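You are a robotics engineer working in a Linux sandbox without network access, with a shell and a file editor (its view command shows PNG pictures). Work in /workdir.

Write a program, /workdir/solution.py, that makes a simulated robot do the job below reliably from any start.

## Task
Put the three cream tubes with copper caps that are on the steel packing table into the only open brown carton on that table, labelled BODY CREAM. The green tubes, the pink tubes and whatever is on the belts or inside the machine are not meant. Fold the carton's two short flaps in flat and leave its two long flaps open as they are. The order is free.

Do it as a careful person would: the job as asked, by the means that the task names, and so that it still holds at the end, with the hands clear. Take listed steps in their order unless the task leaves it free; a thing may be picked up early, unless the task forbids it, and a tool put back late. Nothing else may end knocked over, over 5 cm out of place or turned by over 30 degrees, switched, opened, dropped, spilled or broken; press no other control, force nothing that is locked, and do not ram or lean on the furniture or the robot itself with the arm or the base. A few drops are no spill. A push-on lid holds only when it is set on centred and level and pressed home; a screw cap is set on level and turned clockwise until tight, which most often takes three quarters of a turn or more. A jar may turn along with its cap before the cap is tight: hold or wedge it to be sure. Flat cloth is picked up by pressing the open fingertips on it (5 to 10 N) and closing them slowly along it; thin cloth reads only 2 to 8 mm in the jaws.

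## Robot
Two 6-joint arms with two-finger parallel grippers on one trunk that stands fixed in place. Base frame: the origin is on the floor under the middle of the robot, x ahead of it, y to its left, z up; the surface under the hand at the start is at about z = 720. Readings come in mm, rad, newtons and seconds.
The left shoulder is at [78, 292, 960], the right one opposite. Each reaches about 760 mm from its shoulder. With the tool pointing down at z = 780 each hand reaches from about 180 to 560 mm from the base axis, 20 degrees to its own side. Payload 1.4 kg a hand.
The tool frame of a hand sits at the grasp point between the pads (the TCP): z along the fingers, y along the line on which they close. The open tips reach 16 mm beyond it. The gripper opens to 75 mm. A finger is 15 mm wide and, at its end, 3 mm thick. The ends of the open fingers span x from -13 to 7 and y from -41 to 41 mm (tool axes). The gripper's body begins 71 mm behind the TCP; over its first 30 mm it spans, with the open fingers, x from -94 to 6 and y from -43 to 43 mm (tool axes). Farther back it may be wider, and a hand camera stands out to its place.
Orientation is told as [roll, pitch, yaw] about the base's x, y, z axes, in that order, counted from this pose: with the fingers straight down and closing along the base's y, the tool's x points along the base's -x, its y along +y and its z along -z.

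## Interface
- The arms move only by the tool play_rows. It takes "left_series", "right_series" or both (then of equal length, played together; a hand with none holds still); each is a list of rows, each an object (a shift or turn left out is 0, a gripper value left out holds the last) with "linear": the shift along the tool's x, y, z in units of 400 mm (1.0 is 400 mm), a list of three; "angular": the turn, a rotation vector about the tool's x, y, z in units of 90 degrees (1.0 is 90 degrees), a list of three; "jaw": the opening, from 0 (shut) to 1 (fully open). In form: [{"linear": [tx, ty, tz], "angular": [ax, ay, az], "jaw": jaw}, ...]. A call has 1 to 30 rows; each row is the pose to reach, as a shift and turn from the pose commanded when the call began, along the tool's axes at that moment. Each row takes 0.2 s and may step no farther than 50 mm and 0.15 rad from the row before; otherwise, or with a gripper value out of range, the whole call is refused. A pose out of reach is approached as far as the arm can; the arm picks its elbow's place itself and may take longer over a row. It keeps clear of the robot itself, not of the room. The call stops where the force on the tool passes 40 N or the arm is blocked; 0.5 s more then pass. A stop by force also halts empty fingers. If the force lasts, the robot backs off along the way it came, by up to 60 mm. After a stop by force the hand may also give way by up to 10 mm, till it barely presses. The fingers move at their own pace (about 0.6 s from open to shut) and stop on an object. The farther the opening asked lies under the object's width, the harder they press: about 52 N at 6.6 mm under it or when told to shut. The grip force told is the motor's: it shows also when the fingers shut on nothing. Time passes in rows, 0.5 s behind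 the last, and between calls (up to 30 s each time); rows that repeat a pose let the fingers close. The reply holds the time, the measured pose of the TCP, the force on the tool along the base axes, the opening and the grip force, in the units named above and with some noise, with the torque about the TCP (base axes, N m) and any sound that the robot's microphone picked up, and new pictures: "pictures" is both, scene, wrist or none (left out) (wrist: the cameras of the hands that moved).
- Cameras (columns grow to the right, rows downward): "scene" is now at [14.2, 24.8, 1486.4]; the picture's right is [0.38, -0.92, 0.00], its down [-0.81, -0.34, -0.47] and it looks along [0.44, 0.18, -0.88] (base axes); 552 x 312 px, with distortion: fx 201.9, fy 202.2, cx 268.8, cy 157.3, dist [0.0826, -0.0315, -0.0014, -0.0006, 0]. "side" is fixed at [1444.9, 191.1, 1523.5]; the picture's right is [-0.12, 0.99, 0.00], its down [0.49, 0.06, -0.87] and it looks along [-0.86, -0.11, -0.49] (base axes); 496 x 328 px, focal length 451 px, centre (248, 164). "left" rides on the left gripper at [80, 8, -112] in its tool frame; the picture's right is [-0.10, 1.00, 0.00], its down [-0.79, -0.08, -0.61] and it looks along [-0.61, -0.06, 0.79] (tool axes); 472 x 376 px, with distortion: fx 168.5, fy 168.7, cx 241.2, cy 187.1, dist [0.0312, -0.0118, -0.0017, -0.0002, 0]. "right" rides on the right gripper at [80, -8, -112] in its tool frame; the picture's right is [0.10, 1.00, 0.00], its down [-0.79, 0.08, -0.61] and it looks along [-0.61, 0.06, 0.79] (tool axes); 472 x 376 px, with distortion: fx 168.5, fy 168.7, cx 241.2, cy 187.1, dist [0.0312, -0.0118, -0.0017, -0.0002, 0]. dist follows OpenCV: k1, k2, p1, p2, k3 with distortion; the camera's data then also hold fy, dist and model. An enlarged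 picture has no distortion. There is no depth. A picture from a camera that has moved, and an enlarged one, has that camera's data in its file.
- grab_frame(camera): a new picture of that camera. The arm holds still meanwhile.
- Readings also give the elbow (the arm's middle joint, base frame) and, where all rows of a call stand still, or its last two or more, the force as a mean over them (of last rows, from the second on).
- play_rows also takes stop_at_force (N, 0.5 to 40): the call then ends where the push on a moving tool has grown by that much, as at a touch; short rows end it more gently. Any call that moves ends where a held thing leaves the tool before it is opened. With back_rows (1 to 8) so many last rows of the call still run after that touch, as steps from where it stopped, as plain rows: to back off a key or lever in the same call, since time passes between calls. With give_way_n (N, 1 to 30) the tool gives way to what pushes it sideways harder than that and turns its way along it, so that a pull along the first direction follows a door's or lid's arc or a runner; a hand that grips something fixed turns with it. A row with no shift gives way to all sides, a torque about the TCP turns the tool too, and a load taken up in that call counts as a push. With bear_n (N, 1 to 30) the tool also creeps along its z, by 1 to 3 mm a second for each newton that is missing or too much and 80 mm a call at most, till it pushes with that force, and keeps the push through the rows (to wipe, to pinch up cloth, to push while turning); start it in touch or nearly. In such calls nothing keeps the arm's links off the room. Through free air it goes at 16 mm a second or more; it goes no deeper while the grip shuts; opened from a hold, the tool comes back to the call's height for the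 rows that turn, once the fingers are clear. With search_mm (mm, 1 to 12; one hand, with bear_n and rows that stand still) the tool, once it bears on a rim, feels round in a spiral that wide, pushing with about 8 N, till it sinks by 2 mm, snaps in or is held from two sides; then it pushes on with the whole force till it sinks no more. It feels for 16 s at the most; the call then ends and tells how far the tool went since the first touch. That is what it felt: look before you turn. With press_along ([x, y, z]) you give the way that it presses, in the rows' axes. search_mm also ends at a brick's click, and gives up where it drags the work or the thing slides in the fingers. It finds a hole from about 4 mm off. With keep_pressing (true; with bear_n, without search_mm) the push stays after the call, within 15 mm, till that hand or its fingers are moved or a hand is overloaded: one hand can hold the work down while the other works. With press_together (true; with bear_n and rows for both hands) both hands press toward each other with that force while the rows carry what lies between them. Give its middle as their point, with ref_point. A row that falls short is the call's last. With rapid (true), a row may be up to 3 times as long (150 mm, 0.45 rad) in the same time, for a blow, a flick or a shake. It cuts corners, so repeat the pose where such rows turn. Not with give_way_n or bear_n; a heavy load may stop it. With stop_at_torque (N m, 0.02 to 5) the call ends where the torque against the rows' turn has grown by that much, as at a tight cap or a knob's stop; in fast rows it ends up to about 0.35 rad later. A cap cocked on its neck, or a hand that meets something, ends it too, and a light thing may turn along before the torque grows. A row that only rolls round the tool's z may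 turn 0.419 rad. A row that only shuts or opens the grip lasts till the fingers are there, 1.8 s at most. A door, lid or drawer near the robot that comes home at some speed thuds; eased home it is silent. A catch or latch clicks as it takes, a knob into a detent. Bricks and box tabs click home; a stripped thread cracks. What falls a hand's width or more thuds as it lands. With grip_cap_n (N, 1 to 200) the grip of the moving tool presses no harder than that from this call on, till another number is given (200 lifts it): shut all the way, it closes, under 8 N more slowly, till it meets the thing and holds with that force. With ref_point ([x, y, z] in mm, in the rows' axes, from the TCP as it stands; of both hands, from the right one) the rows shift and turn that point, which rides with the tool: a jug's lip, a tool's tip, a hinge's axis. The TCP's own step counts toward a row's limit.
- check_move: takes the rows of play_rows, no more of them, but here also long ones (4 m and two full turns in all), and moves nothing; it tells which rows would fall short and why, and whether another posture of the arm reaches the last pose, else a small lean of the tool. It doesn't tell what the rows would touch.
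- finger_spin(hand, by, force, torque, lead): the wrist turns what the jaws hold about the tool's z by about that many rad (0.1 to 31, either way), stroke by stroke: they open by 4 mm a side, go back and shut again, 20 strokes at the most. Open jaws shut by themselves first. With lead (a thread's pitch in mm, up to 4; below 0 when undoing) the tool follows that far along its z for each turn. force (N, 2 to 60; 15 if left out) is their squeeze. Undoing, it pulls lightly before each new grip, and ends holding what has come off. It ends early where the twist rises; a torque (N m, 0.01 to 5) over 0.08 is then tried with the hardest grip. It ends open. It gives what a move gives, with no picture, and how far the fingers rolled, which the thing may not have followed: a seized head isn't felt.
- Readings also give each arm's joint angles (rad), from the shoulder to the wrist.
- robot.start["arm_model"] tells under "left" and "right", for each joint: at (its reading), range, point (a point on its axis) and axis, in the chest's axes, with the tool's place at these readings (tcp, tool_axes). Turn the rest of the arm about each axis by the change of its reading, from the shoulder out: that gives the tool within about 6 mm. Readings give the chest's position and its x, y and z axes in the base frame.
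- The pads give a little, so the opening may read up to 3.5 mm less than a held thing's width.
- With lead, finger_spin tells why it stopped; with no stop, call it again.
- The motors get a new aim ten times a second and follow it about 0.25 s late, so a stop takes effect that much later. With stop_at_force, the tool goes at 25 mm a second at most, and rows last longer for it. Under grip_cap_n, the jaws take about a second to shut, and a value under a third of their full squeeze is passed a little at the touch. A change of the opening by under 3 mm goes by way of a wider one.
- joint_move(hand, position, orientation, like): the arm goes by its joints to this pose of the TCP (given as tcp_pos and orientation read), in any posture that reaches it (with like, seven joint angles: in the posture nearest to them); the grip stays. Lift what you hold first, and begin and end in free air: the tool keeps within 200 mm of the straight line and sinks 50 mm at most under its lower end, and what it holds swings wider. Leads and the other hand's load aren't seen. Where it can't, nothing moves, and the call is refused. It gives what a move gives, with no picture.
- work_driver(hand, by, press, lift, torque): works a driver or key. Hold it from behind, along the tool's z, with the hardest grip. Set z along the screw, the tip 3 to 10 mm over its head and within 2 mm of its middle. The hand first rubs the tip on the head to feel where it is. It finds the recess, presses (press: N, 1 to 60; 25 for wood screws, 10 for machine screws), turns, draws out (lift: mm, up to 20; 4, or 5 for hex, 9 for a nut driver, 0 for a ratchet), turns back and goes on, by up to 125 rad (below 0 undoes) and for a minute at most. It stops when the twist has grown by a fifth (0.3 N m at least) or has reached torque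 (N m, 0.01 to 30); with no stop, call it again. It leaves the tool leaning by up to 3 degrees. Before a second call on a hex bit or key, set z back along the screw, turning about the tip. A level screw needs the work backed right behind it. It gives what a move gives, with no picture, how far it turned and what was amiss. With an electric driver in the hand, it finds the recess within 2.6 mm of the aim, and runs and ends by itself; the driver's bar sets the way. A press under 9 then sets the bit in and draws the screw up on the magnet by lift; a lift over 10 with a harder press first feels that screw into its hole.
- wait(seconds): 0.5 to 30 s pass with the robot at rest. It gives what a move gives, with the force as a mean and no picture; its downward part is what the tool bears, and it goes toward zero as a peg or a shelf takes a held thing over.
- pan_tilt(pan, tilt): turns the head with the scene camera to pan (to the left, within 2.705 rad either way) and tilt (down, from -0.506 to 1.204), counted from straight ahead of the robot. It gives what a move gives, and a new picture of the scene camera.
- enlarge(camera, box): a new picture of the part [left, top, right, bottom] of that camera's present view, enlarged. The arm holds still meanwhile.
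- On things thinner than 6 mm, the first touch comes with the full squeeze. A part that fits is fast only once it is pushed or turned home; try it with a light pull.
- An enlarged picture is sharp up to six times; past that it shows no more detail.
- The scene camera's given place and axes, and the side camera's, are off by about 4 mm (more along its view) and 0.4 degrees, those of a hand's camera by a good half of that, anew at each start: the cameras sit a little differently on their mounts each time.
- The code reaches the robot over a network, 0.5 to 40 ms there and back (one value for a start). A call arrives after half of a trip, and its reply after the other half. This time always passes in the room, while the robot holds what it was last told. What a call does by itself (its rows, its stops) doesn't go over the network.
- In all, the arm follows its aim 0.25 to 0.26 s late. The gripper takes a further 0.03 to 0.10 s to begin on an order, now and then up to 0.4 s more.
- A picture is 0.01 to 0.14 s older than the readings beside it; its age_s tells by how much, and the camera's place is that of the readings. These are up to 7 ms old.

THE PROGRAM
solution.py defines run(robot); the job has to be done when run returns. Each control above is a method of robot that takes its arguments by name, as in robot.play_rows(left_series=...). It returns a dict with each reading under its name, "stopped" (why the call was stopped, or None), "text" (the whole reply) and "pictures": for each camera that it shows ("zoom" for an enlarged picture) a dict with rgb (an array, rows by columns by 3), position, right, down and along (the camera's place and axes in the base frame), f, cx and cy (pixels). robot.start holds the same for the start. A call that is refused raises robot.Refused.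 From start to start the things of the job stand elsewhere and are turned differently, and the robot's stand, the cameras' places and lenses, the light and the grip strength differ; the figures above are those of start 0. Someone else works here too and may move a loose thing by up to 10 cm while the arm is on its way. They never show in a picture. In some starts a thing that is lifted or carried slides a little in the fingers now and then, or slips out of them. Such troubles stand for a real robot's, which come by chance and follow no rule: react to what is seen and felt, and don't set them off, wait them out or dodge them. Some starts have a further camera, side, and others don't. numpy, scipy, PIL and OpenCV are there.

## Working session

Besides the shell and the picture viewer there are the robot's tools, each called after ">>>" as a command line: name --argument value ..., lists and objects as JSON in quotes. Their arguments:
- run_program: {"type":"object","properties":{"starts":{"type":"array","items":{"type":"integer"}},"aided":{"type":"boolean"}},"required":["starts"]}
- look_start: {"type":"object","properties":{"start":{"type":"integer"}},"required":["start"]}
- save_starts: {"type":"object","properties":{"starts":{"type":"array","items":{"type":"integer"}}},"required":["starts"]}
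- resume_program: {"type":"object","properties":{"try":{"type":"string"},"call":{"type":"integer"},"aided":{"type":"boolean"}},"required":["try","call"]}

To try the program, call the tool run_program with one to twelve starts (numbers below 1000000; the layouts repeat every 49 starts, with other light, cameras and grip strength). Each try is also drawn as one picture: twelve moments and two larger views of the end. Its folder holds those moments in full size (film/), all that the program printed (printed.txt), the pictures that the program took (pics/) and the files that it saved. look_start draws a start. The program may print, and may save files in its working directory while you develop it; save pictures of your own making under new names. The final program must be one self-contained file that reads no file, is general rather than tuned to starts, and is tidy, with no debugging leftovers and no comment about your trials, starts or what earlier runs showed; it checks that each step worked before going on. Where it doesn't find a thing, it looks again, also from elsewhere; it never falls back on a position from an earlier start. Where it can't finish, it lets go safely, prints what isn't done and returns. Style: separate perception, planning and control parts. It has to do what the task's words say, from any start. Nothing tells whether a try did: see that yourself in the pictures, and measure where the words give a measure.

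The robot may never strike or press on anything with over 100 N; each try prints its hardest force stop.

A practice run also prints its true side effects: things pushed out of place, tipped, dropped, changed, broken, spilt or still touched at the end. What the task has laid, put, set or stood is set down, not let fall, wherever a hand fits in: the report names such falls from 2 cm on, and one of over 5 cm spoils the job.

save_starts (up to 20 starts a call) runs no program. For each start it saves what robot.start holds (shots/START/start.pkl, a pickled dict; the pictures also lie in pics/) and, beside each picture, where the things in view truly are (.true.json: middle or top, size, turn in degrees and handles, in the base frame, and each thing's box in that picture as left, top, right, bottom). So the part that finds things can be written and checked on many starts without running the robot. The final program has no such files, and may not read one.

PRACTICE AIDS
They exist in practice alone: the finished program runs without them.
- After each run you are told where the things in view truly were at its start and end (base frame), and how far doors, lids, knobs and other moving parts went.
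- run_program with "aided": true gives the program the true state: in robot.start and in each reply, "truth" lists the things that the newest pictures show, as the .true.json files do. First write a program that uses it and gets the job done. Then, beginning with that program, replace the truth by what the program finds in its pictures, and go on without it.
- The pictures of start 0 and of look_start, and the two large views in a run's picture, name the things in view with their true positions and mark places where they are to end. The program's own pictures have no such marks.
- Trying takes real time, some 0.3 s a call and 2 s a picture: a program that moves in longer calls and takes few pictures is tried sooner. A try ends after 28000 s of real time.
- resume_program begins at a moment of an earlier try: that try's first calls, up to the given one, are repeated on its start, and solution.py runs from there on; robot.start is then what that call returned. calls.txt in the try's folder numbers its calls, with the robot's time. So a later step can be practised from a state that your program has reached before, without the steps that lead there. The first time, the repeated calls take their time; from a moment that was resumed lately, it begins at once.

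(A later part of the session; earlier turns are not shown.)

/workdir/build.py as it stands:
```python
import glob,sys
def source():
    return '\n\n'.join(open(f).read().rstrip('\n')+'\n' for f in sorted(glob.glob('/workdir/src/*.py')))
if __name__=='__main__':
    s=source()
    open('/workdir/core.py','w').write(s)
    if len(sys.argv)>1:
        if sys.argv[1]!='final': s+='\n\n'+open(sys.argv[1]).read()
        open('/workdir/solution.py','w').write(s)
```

```bash
cd /workdir && sed -n 830,1240p solution.py
```

```text
        """The slot in a lane, on top of what lies there. Tubes nest better with their caps at opposite ends."""
        lifts = [0.0]
        for other in self.packed:
            wide, high = (37.0, 37.0) if other.cap_end == cap_end else (48.0, 21.0)
            if abs(lane - other.lane) < wide:
                lifts.append(other.lift + high * np.sqrt(1 - ((lane - other.lane) / wide) ** 2))
        return Slot(lane, max(lifts), cap_end)

    def slot_under(self, tube):
        local = self.carton.pose.inverse() @ tube
        return self.slot(local.p[1], int(local.R[0, 0] < 0))

    def gap_under(self, tube):
        """How far a tube's lowest point is above the carton's floor or contents; endless if it is not over them."""
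        pile = max([10.0] + [slot.lift + 2 * Tube.RADIUS for slot in self.packed])
        inside = self.carton.holds(tube.p[None], -10)[0]
        return tube.outward(Tube.surface())[:, 2].min() - Carton.FLOOR_Z - pile if inside else np.inf

    def free_slots(self):
        """The lowest slots. The first two tubes go along the walls, to leave room."""
        lanes = (-34.0, 34.0) if len(self.packed) < 2 else (-34.0, 0.0, 34.0)
        slots = [self.slot(lane, cap_end) for lane in lanes for cap_end in (0, 1)]
        return [slot for slot in slots if slot.lift < min(other.lift for other in slots) + 18]


@dataclass
class Grasp:
    """A way to take a tube: where along it, with the camera toward its cap or flipped, and how tilted."""

    flipped: bool
    place: float
    pitch: float
    tilt: float

    PAD = np.array([-2.0, 0.0, 4.0])  # where the tube's axis passes between the fingers
    OPENING, RELEASE = 60.0, 53.0

    def tool(self, tube):
        R = (about("z", tube.heading()) @ about("x", self.tilt) @ about("y", self.pitch)
             @ about("z", np.pi * self.flipped) @ np.diag([1.0, -1.0, -1.0]))
        return Pose(tube.p + np.multiply.outer(self.place, tube.R[:, 0]) - R @ self.PAD, R)


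@dataclass
class Transfer:
    """A plan for one tube: how to take it, where to lay it, and how it is shifted and turned on its way down."""

    cost: float
    tube: Pose
    grasp: Grasp
    slot: Slot
    steps: np.ndarray


@dataclass
class Swing:
    """A plan to push one flap: the hand's orientation at some of its angles, and the place along its edge."""

    cost: float
    side: int
    way: int
    angles: np.ndarray
    orientations: np.ndarray
    offset: float

    def orientation(self, angle):
        index = np.interp(self.way * angle, self.way * self.angles, np.arange(len(self.angles)))
        low = min(int(index), len(self.angles) - 2)
        turn = turn_of(self.orientations[low + 1] @ self.orientations[low].T)
        return rotation((index - low) * turn) @ self.orientations[low]


class Planner:
    """Plans for one arm. Poses are true ones; bias tells how far they lie from the arm's readings."""

    SAFE_Z = 915.0  # above flaps and everything else that stands on the table
    SAG = 15.0  # how far the travelling arm may hang below its command
    ENTRY_HEIGHT, HOVER_HEIGHT = 125.0, 195.0
    DECK_FRONT, DECK_TOP, FOOT_RADIUS = 174.0, 886.0, 90.0
    BACK_OFF = (0.0, 38.0, 95.0)
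    TUBE_SURFACE = Tube.surface()

    def __init__(self, kinematics, bias, scene):
        self.kinematics, self.bias, self.scene, self.carton = kinematics, bias, scene, scene.carton

    # ---- terms that all plans share

    def _reach(self, tool, spare=0.0):
        return 3 * self.kinematics.shortfall(tool.moved(-self.bias), spare)

    def _hand(self, tool, opening):
        return np.concatenate([tool.outward(Hand.outline(opening)), self.kinematics.knuckle_points(tool)], axis=-2)

    def _crowding(self, points, gap, sides=range(4)):
        """How far the points come within gap of the carton, or too near the robot's deck and the arm's foot."""
        deck = np.minimum(self.DECK_FRONT - points[..., 0], self.DECK_TOP - points[..., 2])
        foot = self.FOOT_RADIUS - np.linalg.norm((points - self.kinematics.base)[..., :2], axis=-1)
        return flat(4 * excess(np.maximum(deck, foot)),
                    *(excess(gap - self.carton.side_distance(side, points)) for side in sides if self.carton))

    def _other_tubes(self, points, gap, tube=None):
        others = [other for other in self.scene.loose if tube is None or np.linalg.norm(other.p - tube.p) > 20]
        return flat(points[..., :0], *(excess(gap - Tube.distance(other, points)) for other in others))

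    # ---- travel

    def route(self, start, goal, opening, hold=None):
        """Poses from start to goal that keep above the things on the table."""
        ends = Pose.stack([start, goal]).moved(-self.bias)
        first, last = self.kinematics.joints(ends)
        share = np.array([0.03, 0.25, 0.5, 0.75, 0.97])[:, None]
        guess = self.kinematics.tool(first + share * (last - first)).moved(self.bias)

        def outline(tool):
            low = tool.shifted(-self.SAG * UP)
            hand = self._hand(low, opening)
            return hand if hold is None else np.concatenate([hand, (low @ hold).outward(self.TUBE_SURFACE)], -2)

        guess = guess.shifted(np.outer(excess(self.SAFE_Z - outline(guess)[..., 2].min(-1)), UP))

        def residuals(x):
            keys = guess.moved(x.reshape(len(x), -1, 6))
            chain = Pose.stack([start] + [keys[:, i] for i in range(len(guess))] + [goal], axis=1)
            between = chain[:, :-1].toward(chain[:, 1:], 0.5)
            return flat(self._reach(keys), self._reach(between), 0.05 * x,
                        0.4 * self._crowding(outline(keys), 28), 0.4 * self._crowding(outline(between), 28),
                        0.5 * excess(self.SAFE_Z - 45 - outline(keys[:, 1:-1])[..., 2].min(-1)))

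        keys = guess.moved(minimise(residuals, np.zeros(6 * len(guess)), 15)[0].reshape(-1, 6))
        return [keys[i] for i in range(len(keys))] + [goal]

    def lookout(self, point):
        """A pose in free air from which the hand's camera sees a point on the table clear of the fingers."""
        way = point - self.kinematics.base
        guess = Pose(vector(point[0], point[1], self.SAFE_Z + 60), about("z", np.arctan2(way[1], way[0])) @ TOOL_DOWN)

        def residuals(x):
            tool = guess.moved(x)
            sight = tool.inward(point[None])[:, 0] - Hand.CAMERA
            return flat(self._reach(tool), excess(self.SAFE_Z - self._hand(tool, Hand.FULL_OPENING)[..., 2]), 0.1 * x,
                        0.5 * (sight[:, :2] - np.outer(sight[:, 2], [-0.25, 0.0])))

        return guess.moved(minimise(residuals, np.zeros(6))[0])

    # ---- picking

    def _approach_guess(self, tool):
        """The grasp and the two poses before it, from which the camera looks at the tube."""
        back = unit(UP - tool.R[..., 2])
        return Pose.stack([tool.shifted(distance * back) for distance in self.BACK_OFF], axis=tool.p.ndim - 1)

    def _grasp_terms(self, tube, flipped, x):
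        tool = Grasp(flipped, x[:, 0], x[:, 1] / LEVER, x[:, 2] / LEVER).tool(tube)
        approach = self._approach_guess(tool)[:, :2]
        hand = self._hand(approach, Grasp.OPENING)
        return tool, flat(self._reach(approach), self._crowding(hand, 14), self._other_tubes(hand, 4, tube),
                          0.5 * excess(TABLE_Z - 2 - hand[..., 2]), 0.08 * (x[:, 0] - 30), excess(x[:, 0] - 42),
                          excess(-15 - x[:, 0]), 0.05 * x[:, 1], 0.08 * x[:, 2], excess(np.abs(x[:, 2]) - 50))

    def approach(self, tube, grasp):
        """Tool poses for the far look, the near look and the grasp."""
        guess = self._approach_guess(grasp.tool(tube))

        def poses(x):
            return guess.moved(np.concatenate([np.zeros((len(x), 6)), x], axis=1).reshape(len(x), 3, 6))

        def residuals(x):
            keys = poses(x)[:, 1:]
            hand = self._hand(keys, Grasp.OPENING)
            lifted = (keys @ (guess[0].inverse() @ tube)).outward(self.TUBE_SURFACE)
            return flat(self._reach(keys), self._crowding(hand, 18), 0.5 * self._crowding(lifted, 12),
                        x * np.repeat([0.6, 0.2, 0.15, 0.1], 3))

        keys = poses(minimise(residuals, np.zeros(12), 15)[0][None])[0]
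        return keys[2], keys[1], keys[0]

    # ---- placing

    def _descent_guess(self, slot, heights):
        rest = self.carton.pose @ Tube.lying(0.0, slot.lane, np.pi * slot.cap_end, Carton.FLOOR)
        return rest.shifted(np.outer([slot.lift, *heights], UP))

    def _pile_cost(self, tube):
        """Grows with the height at which a tube laid here would meet those that are packed."""
        return (0.2 * (self.scene.slot_under(tube).lift - min(slot.lift for slot in self.scene.free_slots()))) ** 2

    def _descent_terms(self, guess, hold, x):
        """Terms for the tube's poses from its place on the carton's floor upward."""
        x = x.reshape(len(x), -1, 6)
        keys = guess.moved(x)
        along = np.r_[np.linspace(0, 1, 8), 1.33, 1.67, 2.0]
        along = along[along <= len(guess) - 1]
        low = np.minimum(along.astype(int), len(guess) - 2)
        chain = keys[:, low].toward(keys[:, low + 1], along - low)
        tool = chain @ hold.inverse()
        hand, tube = self._hand(tool, Grasp.RELEASE), chain.outward(self.TUBE_SURFACE)
        gap = np.interp(tube[..., 2], [Carton.RIM_Z, Carton.RIM_Z + 40], [7, 16])
        pile, drop, sideways = guess.p[0, 2] - Tube.REST_HEIGHT, x[:, 0, 2], x[:, 0, :3] @ self.carton.pose.R[:, 1]
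        off_middle = np.abs(self.carton.pose.inward(keys.p)[..., :2])
        return flat(self._reach(tool), 0.7 * self._crowding(hand, 9), 0.45 * self._crowding(tube, gap),
                    excess(pile - tube[:, 0, :, 2]), excess(Carton.FLOOR_Z - hand[:, 0, :, 2]),
                    0.25 * drop, 0.6 * excess(drop - 10), 0.5 * x[:, 1:, 2], 0.15 * sideways,
                    0.03 * x[:, :, 3:], 0.04 * np.diff(x, axis=1), 2 * excess(off_middle - [30, 55]))

    def _transfer(self, tube, slot, flipped, pitch):
        """Chooses the grasp together with the way into the carton that it leaves."""
        guess = self._descent_guess(slot, [self.ENTRY_HEIGHT])

        def residuals(x):
            tool, terms = self._grasp_terms(tube, flipped, x[:, :3])
            hold = Pose.stack([tool.inverse() @ tube], axis=1)
            return flat(terms, self._descent_terms(guess, hold, x[:, 3:]))

        x, cost = minimise(residuals, np.r_[5.0 if flipped else 35.0, LEVER * pitch, np.zeros(13)])
        grasp = Grasp(flipped, x[0], x[1] / LEVER, x[2] / LEVER)
        return Transfer(cost + self._pile_cost(guess[0].moved(x[3:9])), tube, grasp, slot, x[3:].reshape(2, 6))

    def transfer(self, tube):
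        """The cheapest way found to bring a tube into the carton."""
        plans = [self._transfer(tube, slot, flipped, 0.0)
                 for slot in self.scene.free_slots() for flipped in (False, True)]
        plans.sort(key=lambda plan: plan.cost)
        if plans[0].cost > 25:
            plans += [self._transfer(tube, plan.slot, plan.grasp.flipped, pitch)
                      for plan in plans[:3] for pitch in (-0.35, 0.35)]
        return min(plans, key=lambda plan: plan.cost)

    def descent(self, hold, slot, steps):
        """Cost and tool poses for a held tube: above the flaps, just above the rim, and set down.

        It begins with the planned steps, and tries the tube level and pitched if they no longer fit."""
        guess, tries = self._descent_guess(slot, [self.ENTRY_HEIGHT, self.HOVER_HEIGHT]), []
        pitched = np.r_[0, 0, 15, 25 * self.carton.pose.R[:, 1]]
        for start in (steps[[0, 1, 1]], np.zeros(6), pitched, pitched * [1, 1, 1, -1, -1, -1]):
            start = np.broadcast_to(start, (3, 6)).ravel()
            x, cost = minimise(lambda x: self._descent_terms(guess, hold, x), start, 60)
            tries.append((cost + self._pile_cost(guess[0].moved(x[:6])), guess.moved(x.reshape(3, 6)) @ hold.inverse()))
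            if cost < 40:
                break
        cost, tool = min(tries, key=lambda pair: pair[0])
        return cost, tool[2], tool[1], tool[0]

    def set_down(self, hold, origin):
        """Tool poses high over and on a free spot of the table, near where the held tube came from."""
        def poses(x):
            tube = Tube.lying(origin.p[0] + x[:, 0], origin.p[1] + x[:, 1], origin.heading() + x[:, 2] / LEVER)
            return Pose.stack([tube.shifted(height * UP) for height in (100.0, 0.0)], axis=1)

        def residuals(x):
            tool = poses(x) @ hold.inverse()
            points = np.concatenate([self._hand(tool, Grasp.RELEASE), poses(x).outward(self.TUBE_SURFACE)], axis=-2)
            return flat(self._reach(tool), self._crowding(points, 25), self._other_tubes(points, 25), 0.2 * x)

        tool = poses(minimise(residuals, np.zeros(3))[0][None])[0] @ hold.inverse()
        return tool[0], tool[1]

    # ---- flaps

    FINGER_EDGES = np.array([[0, 0.2, -1], [0, -0.2, -1], [-0.95, 0.2, -1], [-0.95, -0.2, -1]])
    FINGERTIP = np.array([[x, y, 16.0] for x in (-4, 8) for y in (-3, 3)])

    def flap_contact(self, side, way, angle, R, offset):
        """The tool pose in which the shut fingers push a flap that stands at this angle.

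        way is +1 to fold it in and -1 to open it. The fingertip lies on the flap's face where it can; else
        the finger's flank lies across the free edge. Also returns the angle by which the tip then stands
        off the face, and the direction that leads out of the contact."""
        frame = self.carton.flap_frame(side, angle)
        face, hinge, edge = way * frame.R[..., 0], frame.R[..., 1], frame.R[..., 2]
        flanks = self.FINGER_EDGES @ np.swapaxes(R, -1, -2)
        stand_off = excess(np.arctan2(-dot(flanks, face[..., None, :]), dot(flanks, edge[..., None, :])).max(-1))
        sine, cosine = np.sin(stand_off)[..., None], np.cos(stand_off)[..., None]
        overlap = 16 + 12 * sine ** 2
        touch = (frame.p + np.asarray(offset)[..., None] * hinge + (Carton.FLAP - overlap * cosine) * edge
                 + (Carton.BOARD / 2 + overlap * sine) * face)
        normal = cosine * face + sine * edge
        corners = (self.FINGERTIP - Hand.TIP) @ np.swapaxes(R, -1, -2)
        middle = touch - dot(corners, normal[..., None, :]).min(-1)[..., None] * normal
        return Pose(middle - R @ Hand.TIP, R), stand_off, normal

    @staticmethod
    def _lead_in(contact, normal):
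        """The poses before a first contact: fingers drawn back, then beside the flap."""
        beside = contact.shifted(14 * normal)
        return beside.shifted(-40 * contact.R[..., 2]), beside

    def _swing(self, side, way, angles, guess, offset, stiffness):
        """Improves on the guessed orientations of the hand; stiffness holds the first of them near its guess."""
        frames = self.carton.flap_frame(side, angles)
        others = [other for other in range(4) if other != side]

        def orientations(x):
            return rotation(x[:, 1:].reshape(len(x), -1, 3) / LEVER) @ guess

        def residuals(x):
            R = orientations(x)
            tool, stand_off, normal = self.flap_contact(side, way, angles, R, x[:, :1])
            poses = Pose.stack([*self._lead_in(tool[:, 0], normal[:, 0]), *(tool[:, i] for i in range(len(angles))),
                                tool[:, -1].shifted(30 * normal[:, -1])], axis=1)
            hand = self._hand(poses, 0.0)
            far = np.linalg.norm(hand - poses.p[..., None, :], axis=-1) > 40
            on_flap = np.abs(frames.inward(hand[:, 2:-1]) - [0, 0, Carton.FLAP / 2])
            plate = np.linalg.norm(excess(on_flap - [0, Carton.HALF_FLAP[side], Carton.FLAP / 2]), axis=-1)
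            wall = self.carton.side_distance(side, hand, np.pi)
            return flat(0.6 * self._reach(poses), 0.12 * self._reach(tool[:, -1], 16.0),
                        0.6 * self._crowding(hand, 18, others), self._other_tubes(hand, 15),
                        0.6 * excess(12 - plate) * far[:, 2:-1], 0.6 * excess(12 - wall), 3 * stand_off,
                        15 * excess(stand_off - np.radians(45)), 0.05 * x[:, 0], excess(np.abs(x[:, 0]) - 38),
                        7 * np.diff(R, axis=1), 0.01 * x[:, 1:], stiffness * x[:, 1:4], 5 * R[:, -1, :2, 2])

        x, cost = minimise(residuals, np.r_[offset, np.zeros(3 * len(angles))])
        return Swing(cost, side, way, angles, orientations(x[None])[0], x[0])

    def _swing_angles(self, side, target):
        now = self.carton.flaps[side]
        return np.linspace(now, target, int(abs(target - now) / np.radians(25)) + 2)

    def swing(self, side, target):
        """The cheapest way found to push a flap to the target angle."""
        angles = self._swing_angles(side, target)
        to_edge = self.carton.flap_frame(side, angles[0]).outward(Carton.FLAP * UP[None])[0] - self.kinematics.base
        azimuth, lean = np.arctan2(to_edge[1], to_edge[0]), np.interp(np.hypot(*to_edge[:2]), [400, 660], [0.1, 0.7])
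        guesses = about("z", azimuth) @ about("y", -lean) @ about("z", np.array([-1.4, 0.0, 1.4])) @ TOOL_DOWN
        return min((self._swing(side, 1 if target > angles[0] else -1, angles, guess, 0.0, 0.0) for guess in guesses),
                   key=lambda plan: plan.cost)

    def adapt_swing(self, swing):
        """The same swing for the present bias of the hand and angle of the flap."""
        angles = self._swing_angles(swing.side, swing.angles[-1])
        guess = np.array([swing.orientation(angle) for angle in angles])
        return self._swing(swing.side, swing.way, angles, guess, swing.offset, 0.1)

    def swing_contact(self, swing, angle):
        """The tool pose of a planned swing at any flap angle, and the direction out of the contact."""
        tool, _, normal = self.flap_contact(swing.side, swing.way, angle, swing.orientation(angle), swing.offset)
        return tool, normal

    def swing_path(self, swing, first, last):
        angles = np.linspace(first, last, int(abs(last - first) / 0.14) + 2)
        return [self.swing_contact(swing, angle)[0] for angle in angles]

    def swing_lead_in(self, swing):
        return self._lead_in(*self.swing_contact(swing, self.carton.flaps[swing.side]))


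def plan_transfer(arms, scene):
    """The easiest transfer, with its arm. Hard ones come last, when the hand need not go so deep."""
    return min(((arm.planner(scene).transfer(tube), arm) for tube in scene.loose for arm in arms
                if arm.kinematics.covers(tube.p)), key=lambda pair: pair[0].cost)


def plan_swing(arms, scene, side, target):
    return min(((arm.planner(scene).swing(side, target), arm) for arm in arms), key=lambda pair: pair[0].cost)


# ======================================================================================
# Control: the arms
# ======================================================================================

class Setback(Exception):
    """A step did not go as planned; the job looks at the table again and goes on from what it sees."""


class Arm:
    """Moves one arm along true poses, given the bias of its readings that the hand camera has found."""

    FAST, SLOW, TURN_PER_ROW, MAX_ROWS = 32.0, 12.0, 0.12, 30
    ARM_LENGTH = 400.0
    GRIP_FORCE, TUBE_WIDTHS = 48.0, (30.0, 56.0)

    def __init__(self, robot, side):
        self.robot, self.side, self.reply = robot, side, robot.start
        self.kinematics = Kinematics(robot.start["arm_model"][side], np.array(robot.start["chest position"]))
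        self.bias = np.zeros(6)
        self.hold = None  # the pose of the held tube in the tool frame
        self.way_out = []  # the poses that lead from among the things back into free air
        self.command = self.reading()
        outward = 1.0 if side == "left" else -1.0
        self.parking = Pose([200.0, 520.0 * outward, 1020.0], about("z", 0.9 * outward) @ TOOL_DOWN)

    def reading(self):
        angles = self.reply[self.side + "_orientation"]
        return Pose(self.reply[self.side + "_tcp_pos"], Rotation.from_euler("xyz", angles).as_matrix() @ TOOL_DOWN)

    def where(self):
        return self.reading().moved(self.bias)

    def lag(self):
        """How far the command lies ahead of the soft arm."""
        return self.reading().step_to(self.command)

    def opening(self):
        return self.reply[self.side + "_opening"]

    def planner(self, scene):
        return Planner(self.kinematics, self.bias, scene)

    def grips_tube(self):
        return self.TUBE_WIDTHS[0] < self.opening() < self.TUBE_WIDTHS[1] and self.reply[self.side + "_grip_force"] > 8

    def view(self):
        picture = self.robot.grab_frame(camera=self.side)["pictures"][self.side]
        view = View(picture, self.reading(), self.bias)
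        view.hide_hand(self.opening())
        return view

    def _play(self, commands, opening=None, **options):
        for first in range(0, len(commands), self.MAX_ROWS):
            batch, rows = commands[first:first + self.MAX_ROWS], []
            for command in batch:
                step = self.command.inverse() @ command
```

```bash
cd /workdir && sed -n 1240,1650p solution.py
```

```text
                step = self.command.inverse() @ command
                rows.append({"linear": (step.p / 400).tolist(), "angular": (turn_of(step.R) / (np.pi / 2)).tolist()})
                if opening is not None:
                    rows[-1]["jaw"] = opening / Hand.FULL_OPENING
            self.reply = self.robot.play_rows(**{self.side + "_series": rows}, **options)
            fell_short = "out of reach" in self.reply["text"]
            self.command = self.reading() if self.reply["stopped"] or fell_short else batch[-1]
            if self.hold is not None and not self.grips_tube():
                self.hold = None
                raise Setback(f"the tube slipped out of the {self.side} hand")
            if self.reply["stopped"]:
                raise Setback(f"the {self.side} arm stopped: {self.reply['stopped']}")
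            if fell_short and np.linalg.norm(self.command.p - commands[-1].p) > 15:
                raise Setback(f"the {self.side} arm could not reach a pose")

    def move(self, poses, speed=FAST, lag=0.0, opening=None):
        """Goes through the poses in straight lines, the command running ahead by lag.

        It slows down where the shoulder has far to turn, as the joints would get out of step there."""
        commands = [self.command]
        for pose in poses:
            start, goal = commands[-1], pose.moved(lag - self.bias)
            step, swing = start.step_to(goal), np.ptp(self.kinematics.joints(Pose.stack([start, goal]))[:, :2], axis=0)
            rows = max(max(np.linalg.norm(step[:3]), self.ARM_LENGTH * swing.max()) / speed,
                       np.linalg.norm(step[3:]) / LEVER / self.TURN_PER_ROW)
            commands += [start.toward(goal, share) for share in np.linspace(0, 1, int(rows) + 2)[1:]]
        self._play(commands[1:], opening)

    def settle_on(self, pose, tolerance=3.0):
        """Makes up for the friction that has kept the arm short of a pose."""
        if np.linalg.norm(self.where().p - pose.p) > tolerance:
            self.move([pose], self.SLOW, np.clip(self.lag(), -10, 10))

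    def lower(self, start, goal, beyond, lag):
        """Goes down from start to a little beyond goal in steps; stops where it trails by more than its free lag."""
        length = np.linalg.norm(goal.p - start.p)
        for left in np.r_[np.arange(length - 20, 52, -20), np.arange(48, -beyond - 1, -8)]:
            self.move([goal.toward(start, left / length)], self.SLOW, lag)
            if self.lag()[2] < min(lag[2], 0) - 7:
                return

    def travel(self, scene, goal, opening=None):
        width = max(self.opening(), opening or 0.0)
        self.move(self.planner(scene).route(self.where(), goal, width, self.hold), opening=opening)

    def set_jaws(self, opening):
        self._play([self.command], opening, grip_cap_n=self.GRIP_FORCE)

    def let_go(self):
        self.hold = None
        self.set_jaws(min(self.opening() + 11, Hand.FULL_OPENING))

    def withdraw(self):
        """Leaves by the way that it came, from where it has got to."""
        way_out, self.way_out = self.way_out, []
        ahead = [pose for pose in way_out[:-1] if pose.p[2] > self.where().p[2] + 5] + way_out[-1:]
        if ahead:
            self.move(ahead, 1.5 * self.SLOW)

    def park(self, scene):
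        """Goes out of the head camera's view; the closing joint move renews the known command."""
        self.withdraw()
        if np.linalg.norm(self.reading().p - self.parking.p) < 25:
            return
        self.travel(scene, self.parking.moved(self.bias))
        angles = Rotation.from_matrix(self.parking.R @ TOOL_DOWN).as_euler("xyz").tolist()
        self.reply = self.robot.joint_move(hand=self.side, position=self.parking.p.tolist(), orientation=angles,
                                           like=list(self.reply[self.side + "_joint angles"]))
        self.command, self.bias = self.parking, np.zeros(6)


# ======================================================================================
# The job: look, choose a step, do it, check it
# ======================================================================================

@dataclass
class Look:
    """How unsure the hand's pose is when its camera looks, and how many pixels off an edge may therefore lie."""

    spread: np.ndarray
    reach: int


class Job:
    """Looks at the table before every step, so that it can go on from whatever has happened."""

    TUBES, MAX_STEPS, MAX_TRIES = 3, 30, 4
    SPREAD, NEARLY_FLAT, FLAT, TOUCH_UP = np.radians([-80.0, 80.0, 91.5, 94.5])
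    ON_TARGET, FLAT_ENOUGH, STILL_OPEN = np.radians(2.5), np.radians([87.5, 100.0]), np.radians(18.0)
    FIRST_LOOK, NEXT_LOOK = Look(np.array([18.0, 18, 9, 7, 7, 12]), 60), Look(np.full(6, 3.0), 36)
    ENOUGH_OUTLINE = 20
    EASY, TIGHT, HOPELESS = 30.0, 150.0, 450.0  # the costs of plans that keep clear, that barely fit, that do not

    def __init__(self, robot):
        self.robot, self.head = robot, Head(robot)
        self.arms = [Arm(robot, side) for side in ("left", "right")]
        self.scene = Scene(None, [], [])
        self.carried = None  # the transfer under way
        self.open_flaps = None  # the flaps' angles as they were found
        self.tries = Counter()
        self.pick_spots = []  # where a tube has been reached for

    def tubes_to_pack(self):
        return self.TUBES - len(self.scene.packed)

    def carrier(self):
        return next((arm for arm in self.arms if arm.hold is not None), None)

    def tubes_on_table(self):
        return self.tubes_to_pack() - bool(self.carrier())

    def worth_trying(self, point):
        tried = sum(np.linalg.norm(spot - point) < 15 for spot in self.pick_spots)
        return tried < self.MAX_TRIES and any(arm.kinematics.covers(point) for arm in self.arms)

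    def may_try(self, what, limit=MAX_TRIES):
        self.tries[what] += 1
        return self.tries[what] <= limit

    # ---- looking

    def survey(self):
        """Finds the carton and the loose tubes with the head camera, turning it if any of them is missing.

        A tube that a flap now hides is taken to lie where it was last seen, until the hand's camera tells."""
        for arm in self.arms:
            arm.park(self.scene)
        carton, loose = None, []
        for area in Head.AREAS:
            view = self.head.table_view(area)
            carton = carton or self.head.locate_carton(view, self.scene.carton)
            loose = distinct(loose + find_tubes(view, carton, self.worth_trying))
            if carton and len(loose) >= self.tubes_on_table():
                break
        if not carton:
            raise Setback("the open carton is not to be seen")
        if self.open_flaps is None:
            self.open_flaps = carton.flaps
        if len(loose) > self.tubes_on_table():
            self.scene.packed = [slot for slot in self.scene.packed if slot.confirmed]
        last_seen = [tube for tube in self.scene.loose if self.worth_trying(tube.p)]
        self.scene.carton, self.scene.loose = carton, distinct(loose + last_seen)[:self.tubes_on_table()]

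    def search(self):
        """Looks beside and behind the carton with the hands' cameras for a tube that the head misses.

        A tube that was lost on the way and lies nowhere else counts as packed if the carton looks full enough."""
        scene, middle = self.scene, self.scene.carton.pose.p
        nearer = min(self.arms, key=lambda arm: np.linalg.norm(arm.kinematics.base - middle))
        for arm, offset in ((self.arms[0], [60, 250, 0]), (self.arms[1], [60, -250, 0]), (nearer, [0, 0, 0])):
            arm.travel(scene, arm.planner(scene).lookout(middle + offset), Hand.FULL_OPENING)
            view = self.aim_at_carton(arm, self.FIRST_LOOK)
            scene.loose = distinct(scene.loose + find_tubes(view, scene.carton, self.worth_trying))
            if len(scene.loose) >= self.tubes_on_table():
                return
            arm.park(scene)
        if self.carried and carton_filling(view, scene.carton) > 0.3 * len(scene.packed) + 0.1:
            scene.packed.append(self.carried.slot)
            self.carried = None

    def adopt(self, arm, view, fit, what):
        """Takes over the hand's bias from a fit. A large one counts only after the head has found the thing unmoved."""
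        shift = np.linalg.norm(fit.x[:3])
        if fit.support < 0.55 or fit.count < self.ENOUGH_OUTLINE or shift > 36:
            raise Setback(f"{what} is not where it was")
        if shift > 22 and self.may_try(("doubt", what, self.tubes_to_pack()), 1):
            raise Setback(f"{what} may have been moved")
        arm.bias = view.bias = arm.bias + fit.x[:6]

    def aim_at_tube(self, arm, tube, look):
        """Corrects the hand's bias by a tube. Returns the tube's pose, and whether the carton left it in sight."""
        view = arm.view()
        found, fit = fit_lying_tube(view, tube, self.scene.carton, look.spread, 1.5, look.reach)
        if fit.count < self.ENOUGH_OUTLINE:
            return tube, False
        self.adopt(arm, view, fit, "the tube")
        return found, True

    def aim_at_carton(self, arm, look, flaps=()):
        """Corrects the hand's bias by the carton, and measures the held tube and the flaps that may have moved."""
        view, carton, loose = arm.view(), self.scene.carton, np.isin(range(4), flaps)
        if arm.hold is not None:
            self.check_hold(arm, view)
            view.hide_held(arm.hold)
        found, fit = fit_carton(view, carton, look.spread, 0.3, np.where(loose, 0.14, 0.03), look.reach, flaps)
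        self.adopt(arm, view, fit, "the carton")
        self.scene.carton = Carton(carton.x, carton.y, carton.heading, np.where(loose, found.flaps, carton.flaps))
        return view

    @staticmethod
    def measure_hold(arm, view):
        """Measures how the tube lies in the fingers; False if the picture does not tell."""
        hold, fit = fit_held_tube(view, arm.hold)
        if fit.support > 0.45:
            arm.hold = hold
        return fit.support > 0.45

    def check_hold(self, arm, view):
        if not self.measure_hold(arm, view):
            raise Setback("the tube has shifted in the fingers")

    # ---- tubes

    def pick(self, arm, plan):
        tube = plan.tube
        self.pick_spots.append(tube.p)
        self.scene.loose.remove(tube)
        far, _, _ = arm.planner(self.scene).approach(tube, plan.grasp)
        arm.travel(self.scene, far, Grasp.OPENING)
        tube, in_sight = self.aim_at_tube(arm, tube, self.FIRST_LOOK)
        if not in_sight:
            self.aim_at_carton(arm, self.FIRST_LOOK)
        far, near, _ = arm.planner(self.scene).approach(tube, plan.grasp)
        arm.way_out = [far]
        arm.move([near], Arm.SLOW)
        tube, _ = self.aim_at_tube(arm, tube, self.NEXT_LOOK)
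        far, near, grip = arm.planner(self.scene).approach(tube, plan.grasp)
        arm.way_out, lag = [near, far], arm.lag()
        arm.move([near, grip], Arm.SLOW, lag)
        arm.settle_on(grip)
        arm.set_jaws(0.0)
        if not arm.grips_tube():
            arm.set_jaws(Grasp.OPENING)
            raise Setback("the fingers missed the tube")
        arm.hold, self.carried = arm.where().inverse() @ tube, plan
        arm.withdraw()
        self.check_hold(arm, arm.view())

    def place(self, arm):
        def poses():
            cost, *way = arm.planner(self.scene).descent(arm.hold, self.carried.slot, self.carried.steps)
            if cost > self.carried.cost + self.TIGHT:
                raise Setback("the way into the carton is no longer free")
            return way

        arm.travel(self.scene, poses()[0])
        self.aim_at_carton(arm, self.FIRST_LOOK, range(4))
        hover, entry, _ = poses()
        arm.way_out = [hover]
        arm.move([hover.toward(entry, 0.3), entry], Arm.SLOW)
        self.aim_at_carton(arm, self.NEXT_LOOK)
        hover, entry, rest = poses()
        arm.way_out = [rest.toward(entry, 0.3), entry, hover]
        arm.lower(entry, rest, self.carried.slot.lift + 8, arm.lag())
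        tube = arm.where() @ arm.hold
        gap = self.scene.gap_under(tube)
        if gap > 28 or gap > 12 and self.may_try("deeper", 2):
            raise Setback("the tube did not get down into the carton")
        slot = self.scene.slot_under(tube)
        self.scene.packed.append(slot)
        arm.let_go()
        arm.withdraw()
        view = self.aim_at_carton(arm, self.NEXT_LOOK, Carton.LONG_SIDES)
        if carton_filling(view, self.scene.carton) < 0.1 * len(self.scene.packed):
            self.scene.packed.pop()
            raise Setback("the tube is not to be seen in the carton")
        slot.confirmed, self.carried = True, None

    def put_back(self, arm):
        high, rest = arm.planner(self.scene).set_down(arm.hold, self.carried.tube)
        arm.travel(self.scene, high)
        arm.way_out = [high]
        arm.lower(high, rest, 16, arm.lag())
        arm.let_go()
        arm.withdraw()
        self.carried = None

    def go_on_carrying(self, arm):
        """Tries once more to bring a tube that is still held into the carton, or lays it down to be gripped anew."""
        if self.measure_hold(arm, arm.view()) and self.may_try(("carry", len(self.pick_spots)), 1):
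            planner = arm.planner(self.scene)
            ways = [(planner.descent(arm.hold, slot, self.carried.steps)[0], slot) for slot in self.scene.free_slots()]
            cost, self.carried.slot = min(ways, key=lambda way: way[0])
            if cost < self.TIGHT:
                self.place(arm)
                return
        self.put_back(arm)

    def pack_next(self):
        """Packs one tube, or first spreads a short flap wider if that makes room for the hand's camera."""
        (plan, arm), carton = plan_transfer(self.arms, self.scene), self.scene.carton

        def cost_if_spread(side):
            return plan_transfer(self.arms, replace(self.scene, carton=carton.with_flap(side, self.SPREAD)))[0].cost

        sides = [side for side in Carton.SHORT_SIDES
                 if carton.flaps[side] > self.SPREAD + 0.3 and self.tries["spread", side] < 2 and plan.cost > self.EASY]
        cost, side = min(((cost_if_spread(side), side) for side in sides), default=(np.inf, None))
        if cost < 0.7 * plan.cost:
            self.tries["spread", side] += 1
            self.swing(side, self.SPREAD)
        else:
            self.pick(arm, plan)
            self.place(arm)

    # ---- flaps

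    def swing(self, side, target):
        """Pushes a flap round its hinge with the shut fingers, in ever smaller steps."""
        plan, arm = plan_swing(self.arms, self.scene, side, target)
        if plan.cost > self.HOPELESS:
            raise Setback("no hand gets at the flap")
        arm.set_jaws(0.0)
        arm.travel(self.scene, arm.planner(self.scene).swing_lead_in(plan)[0])
        self.aim_at_carton(arm, self.FIRST_LOOK, [side])
        if self.left_to_swing(plan) < self.ON_TARGET:
            return
        plan = arm.planner(self.scene).adapt_swing(plan)
        back, beside = arm.planner(self.scene).swing_lead_in(plan)
        arm.way_out = [back]
        arm.move([back, beside], Arm.SLOW)
        self.aim_at_carton(arm, self.NEXT_LOOK, [side])
        for count in range(12):
            if self.left_to_swing(plan) < self.ON_TARGET or not self.push_flap(arm, plan, touching=count > 0):
                break
            self.aim_at_carton(arm, self.NEXT_LOOK, [side])
        arm.withdraw()

    def left_to_swing(self, plan):
        return plan.way * (plan.angles[-1] - self.scene.carton.flaps[plan.side])

    def push_flap(self, arm, plan, touching):
        """One step of a swing. The last ones start from where the fingers are, by the flap's measured angle.

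        Does nothing and returns False if the fingers are already farther on than that angle allows."""
        planner, now, left = arm.planner(self.scene), self.scene.carton.flaps[plan.side], self.left_to_swing(plan)
        goal = now + plan.way * (min(left - 0.33, 1.0) if left > 0.5 else 0.55 * left)
        path, lag = planner.swing_path(plan, now, goal), 0.0
        contact, normal = planner.swing_contact(plan, goal)
        if touching and left <= 0.5:
            slack = path[0].step_to(arm.where())
            if np.linalg.norm(slack[:3]) > 18 or slack[:3] @ normal < -6:
                return False
            lag = slack + arm.lag()
        arm.way_out = [contact.shifted(30 * normal), contact.shifted(30 * normal + 25 * UP)]
        arm.move(path[1:] if touching else path, Arm.SLOW, lag)
        self.scene.carton = self.scene.carton.with_flap(plan.side, goal)
        return True

    def flaps_amiss(self):
        """The flaps that do not stand as they should in the end, with the angles to push them to.

        A flap that was left nearly flat is aimed a little farther, as the hand's camera sees it edge-on."""
        flaps = self.scene.carton.flaps
        return ([(side, self.open_flaps[side]) for side in Carton.LONG_SIDES
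                 if abs(flaps[side] - self.open_flaps[side]) > self.STILL_OPEN]
                + [(side, self.TOUCH_UP if flaps[side] > self.NEARLY_FLAT else self.FLAT) for side in Carton.SHORT_SIDES
                   if not self.FLAT_ENOUGH[0] < flaps[side] < self.FLAT_ENOUGH[1]])

    # ---- the whole

    def step(self):
        """Does the next thing that the table calls for; False when nothing is left to try."""
        self.survey()
        if self.carrier():
            self.go_on_carrying(self.carrier())
            return True
        missing = self.tubes_to_pack() - len(self.scene.loose)
        if missing and self.may_try(("search", missing, bool(self.scene.loose)), 1 if self.scene.loose else 3):
            self.search()
            return True
        amiss = [(side, angle) for side, angle in self.flaps_amiss() if self.tries["flap", side] < self.MAX_TRIES]
        nudged = [(side, angle) for side, angle in amiss if side in Carton.LONG_SIDES]
        due = nudged if nudged or self.scene.loose else amiss
        if due:
            side, angle = min(due, key=lambda flap: plan_swing(self.arms, self.scene, *flap)[0].cost)
            self.tries["flap", side] += 1
            self.swing(side, angle)
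        elif self.scene.loose:
            self.pack_next()
        else:
            return False
        return True

    def work(self):
        for _ in range(self.MAX_STEPS):
            try:
                if not self.step():
                    break
            except (Setback, self.robot.Refused) as setback:
                print(f"Looking again: {setback}")

    def finish(self):
        """Lays down what is still held and takes the hands clear."""
        for arm in self.arms:
            for _ in range(self.MAX_TRIES):
                try:
                    if arm.hold is not None:
                        self.put_back(arm)
                    arm.park(self.scene)
                    break
                except (Setback, self.robot.Refused) as setback:
                    print(f"The {arm.side} hand is not clear yet: {setback}")

    def report(self):
        undone, carton = [], self.scene.carton
        if not carton:
            undone.append("the open carton was not found")
        if self.tubes_to_pack():
            undone.append(f"{self.tubes_to_pack()} of the tubes not known to be in the carton")
        for side, _ in self.flaps_amiss() if carton else ():
            fault = "a short flap is not flat" if side in Carton.SHORT_SIDES else "a long flap is not as it was"
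            undone.append(f"{fault} ({np.degrees(carton.flaps[side]):.0f} degrees from upright)")
        print("Not done: " + "; ".join(undone) if undone else "Done: three tubes packed, both short flaps folded in.")


def run(robot):
    job = Job(robot)
    job.work()
    job.finish()
    job.report()
```

```bash
cd /workdir && grep -n "trials" src/*.py && sed -i 's/\btrials\b/options/g' src/*.py && python3 build.py final && grep -n "options" solution.py && awk 'length>120' solution.py && python3 -c "import solution" && md5sum solution.py && cp solution.py solution_final_a.py
```

```text
src/10_geometry.py:109:        trials = np.array([x - np.linalg.solve(normal + d * eye, gradient) for d in dampings])
src/10_geometry.py:110:        costs = np.sum(residuals(trials) ** 2, axis=1)
src/10_geometry.py:114:        x, damping, gain, cost = trials[best], max(dampings[best], 1e-4), cost - costs[best], costs[best]
119:        options = np.array([x - np.linalg.solve(normal + d * eye, gradient) for d in dampings])
120:        costs = np.sum(residuals(options) ** 2, axis=1)
124:        x, damping, gain, cost = options[best], max(dampings[best], 1e-4), cost - costs[best], costs[best]
1236:    def _play(self, commands, opening=None, **options):
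1244:            self.reply = self.robot.play_rows(**{self.side + "_series": rows}, **options)
84716920003d7d52ae37ad8fedb02f06  solution.py
```

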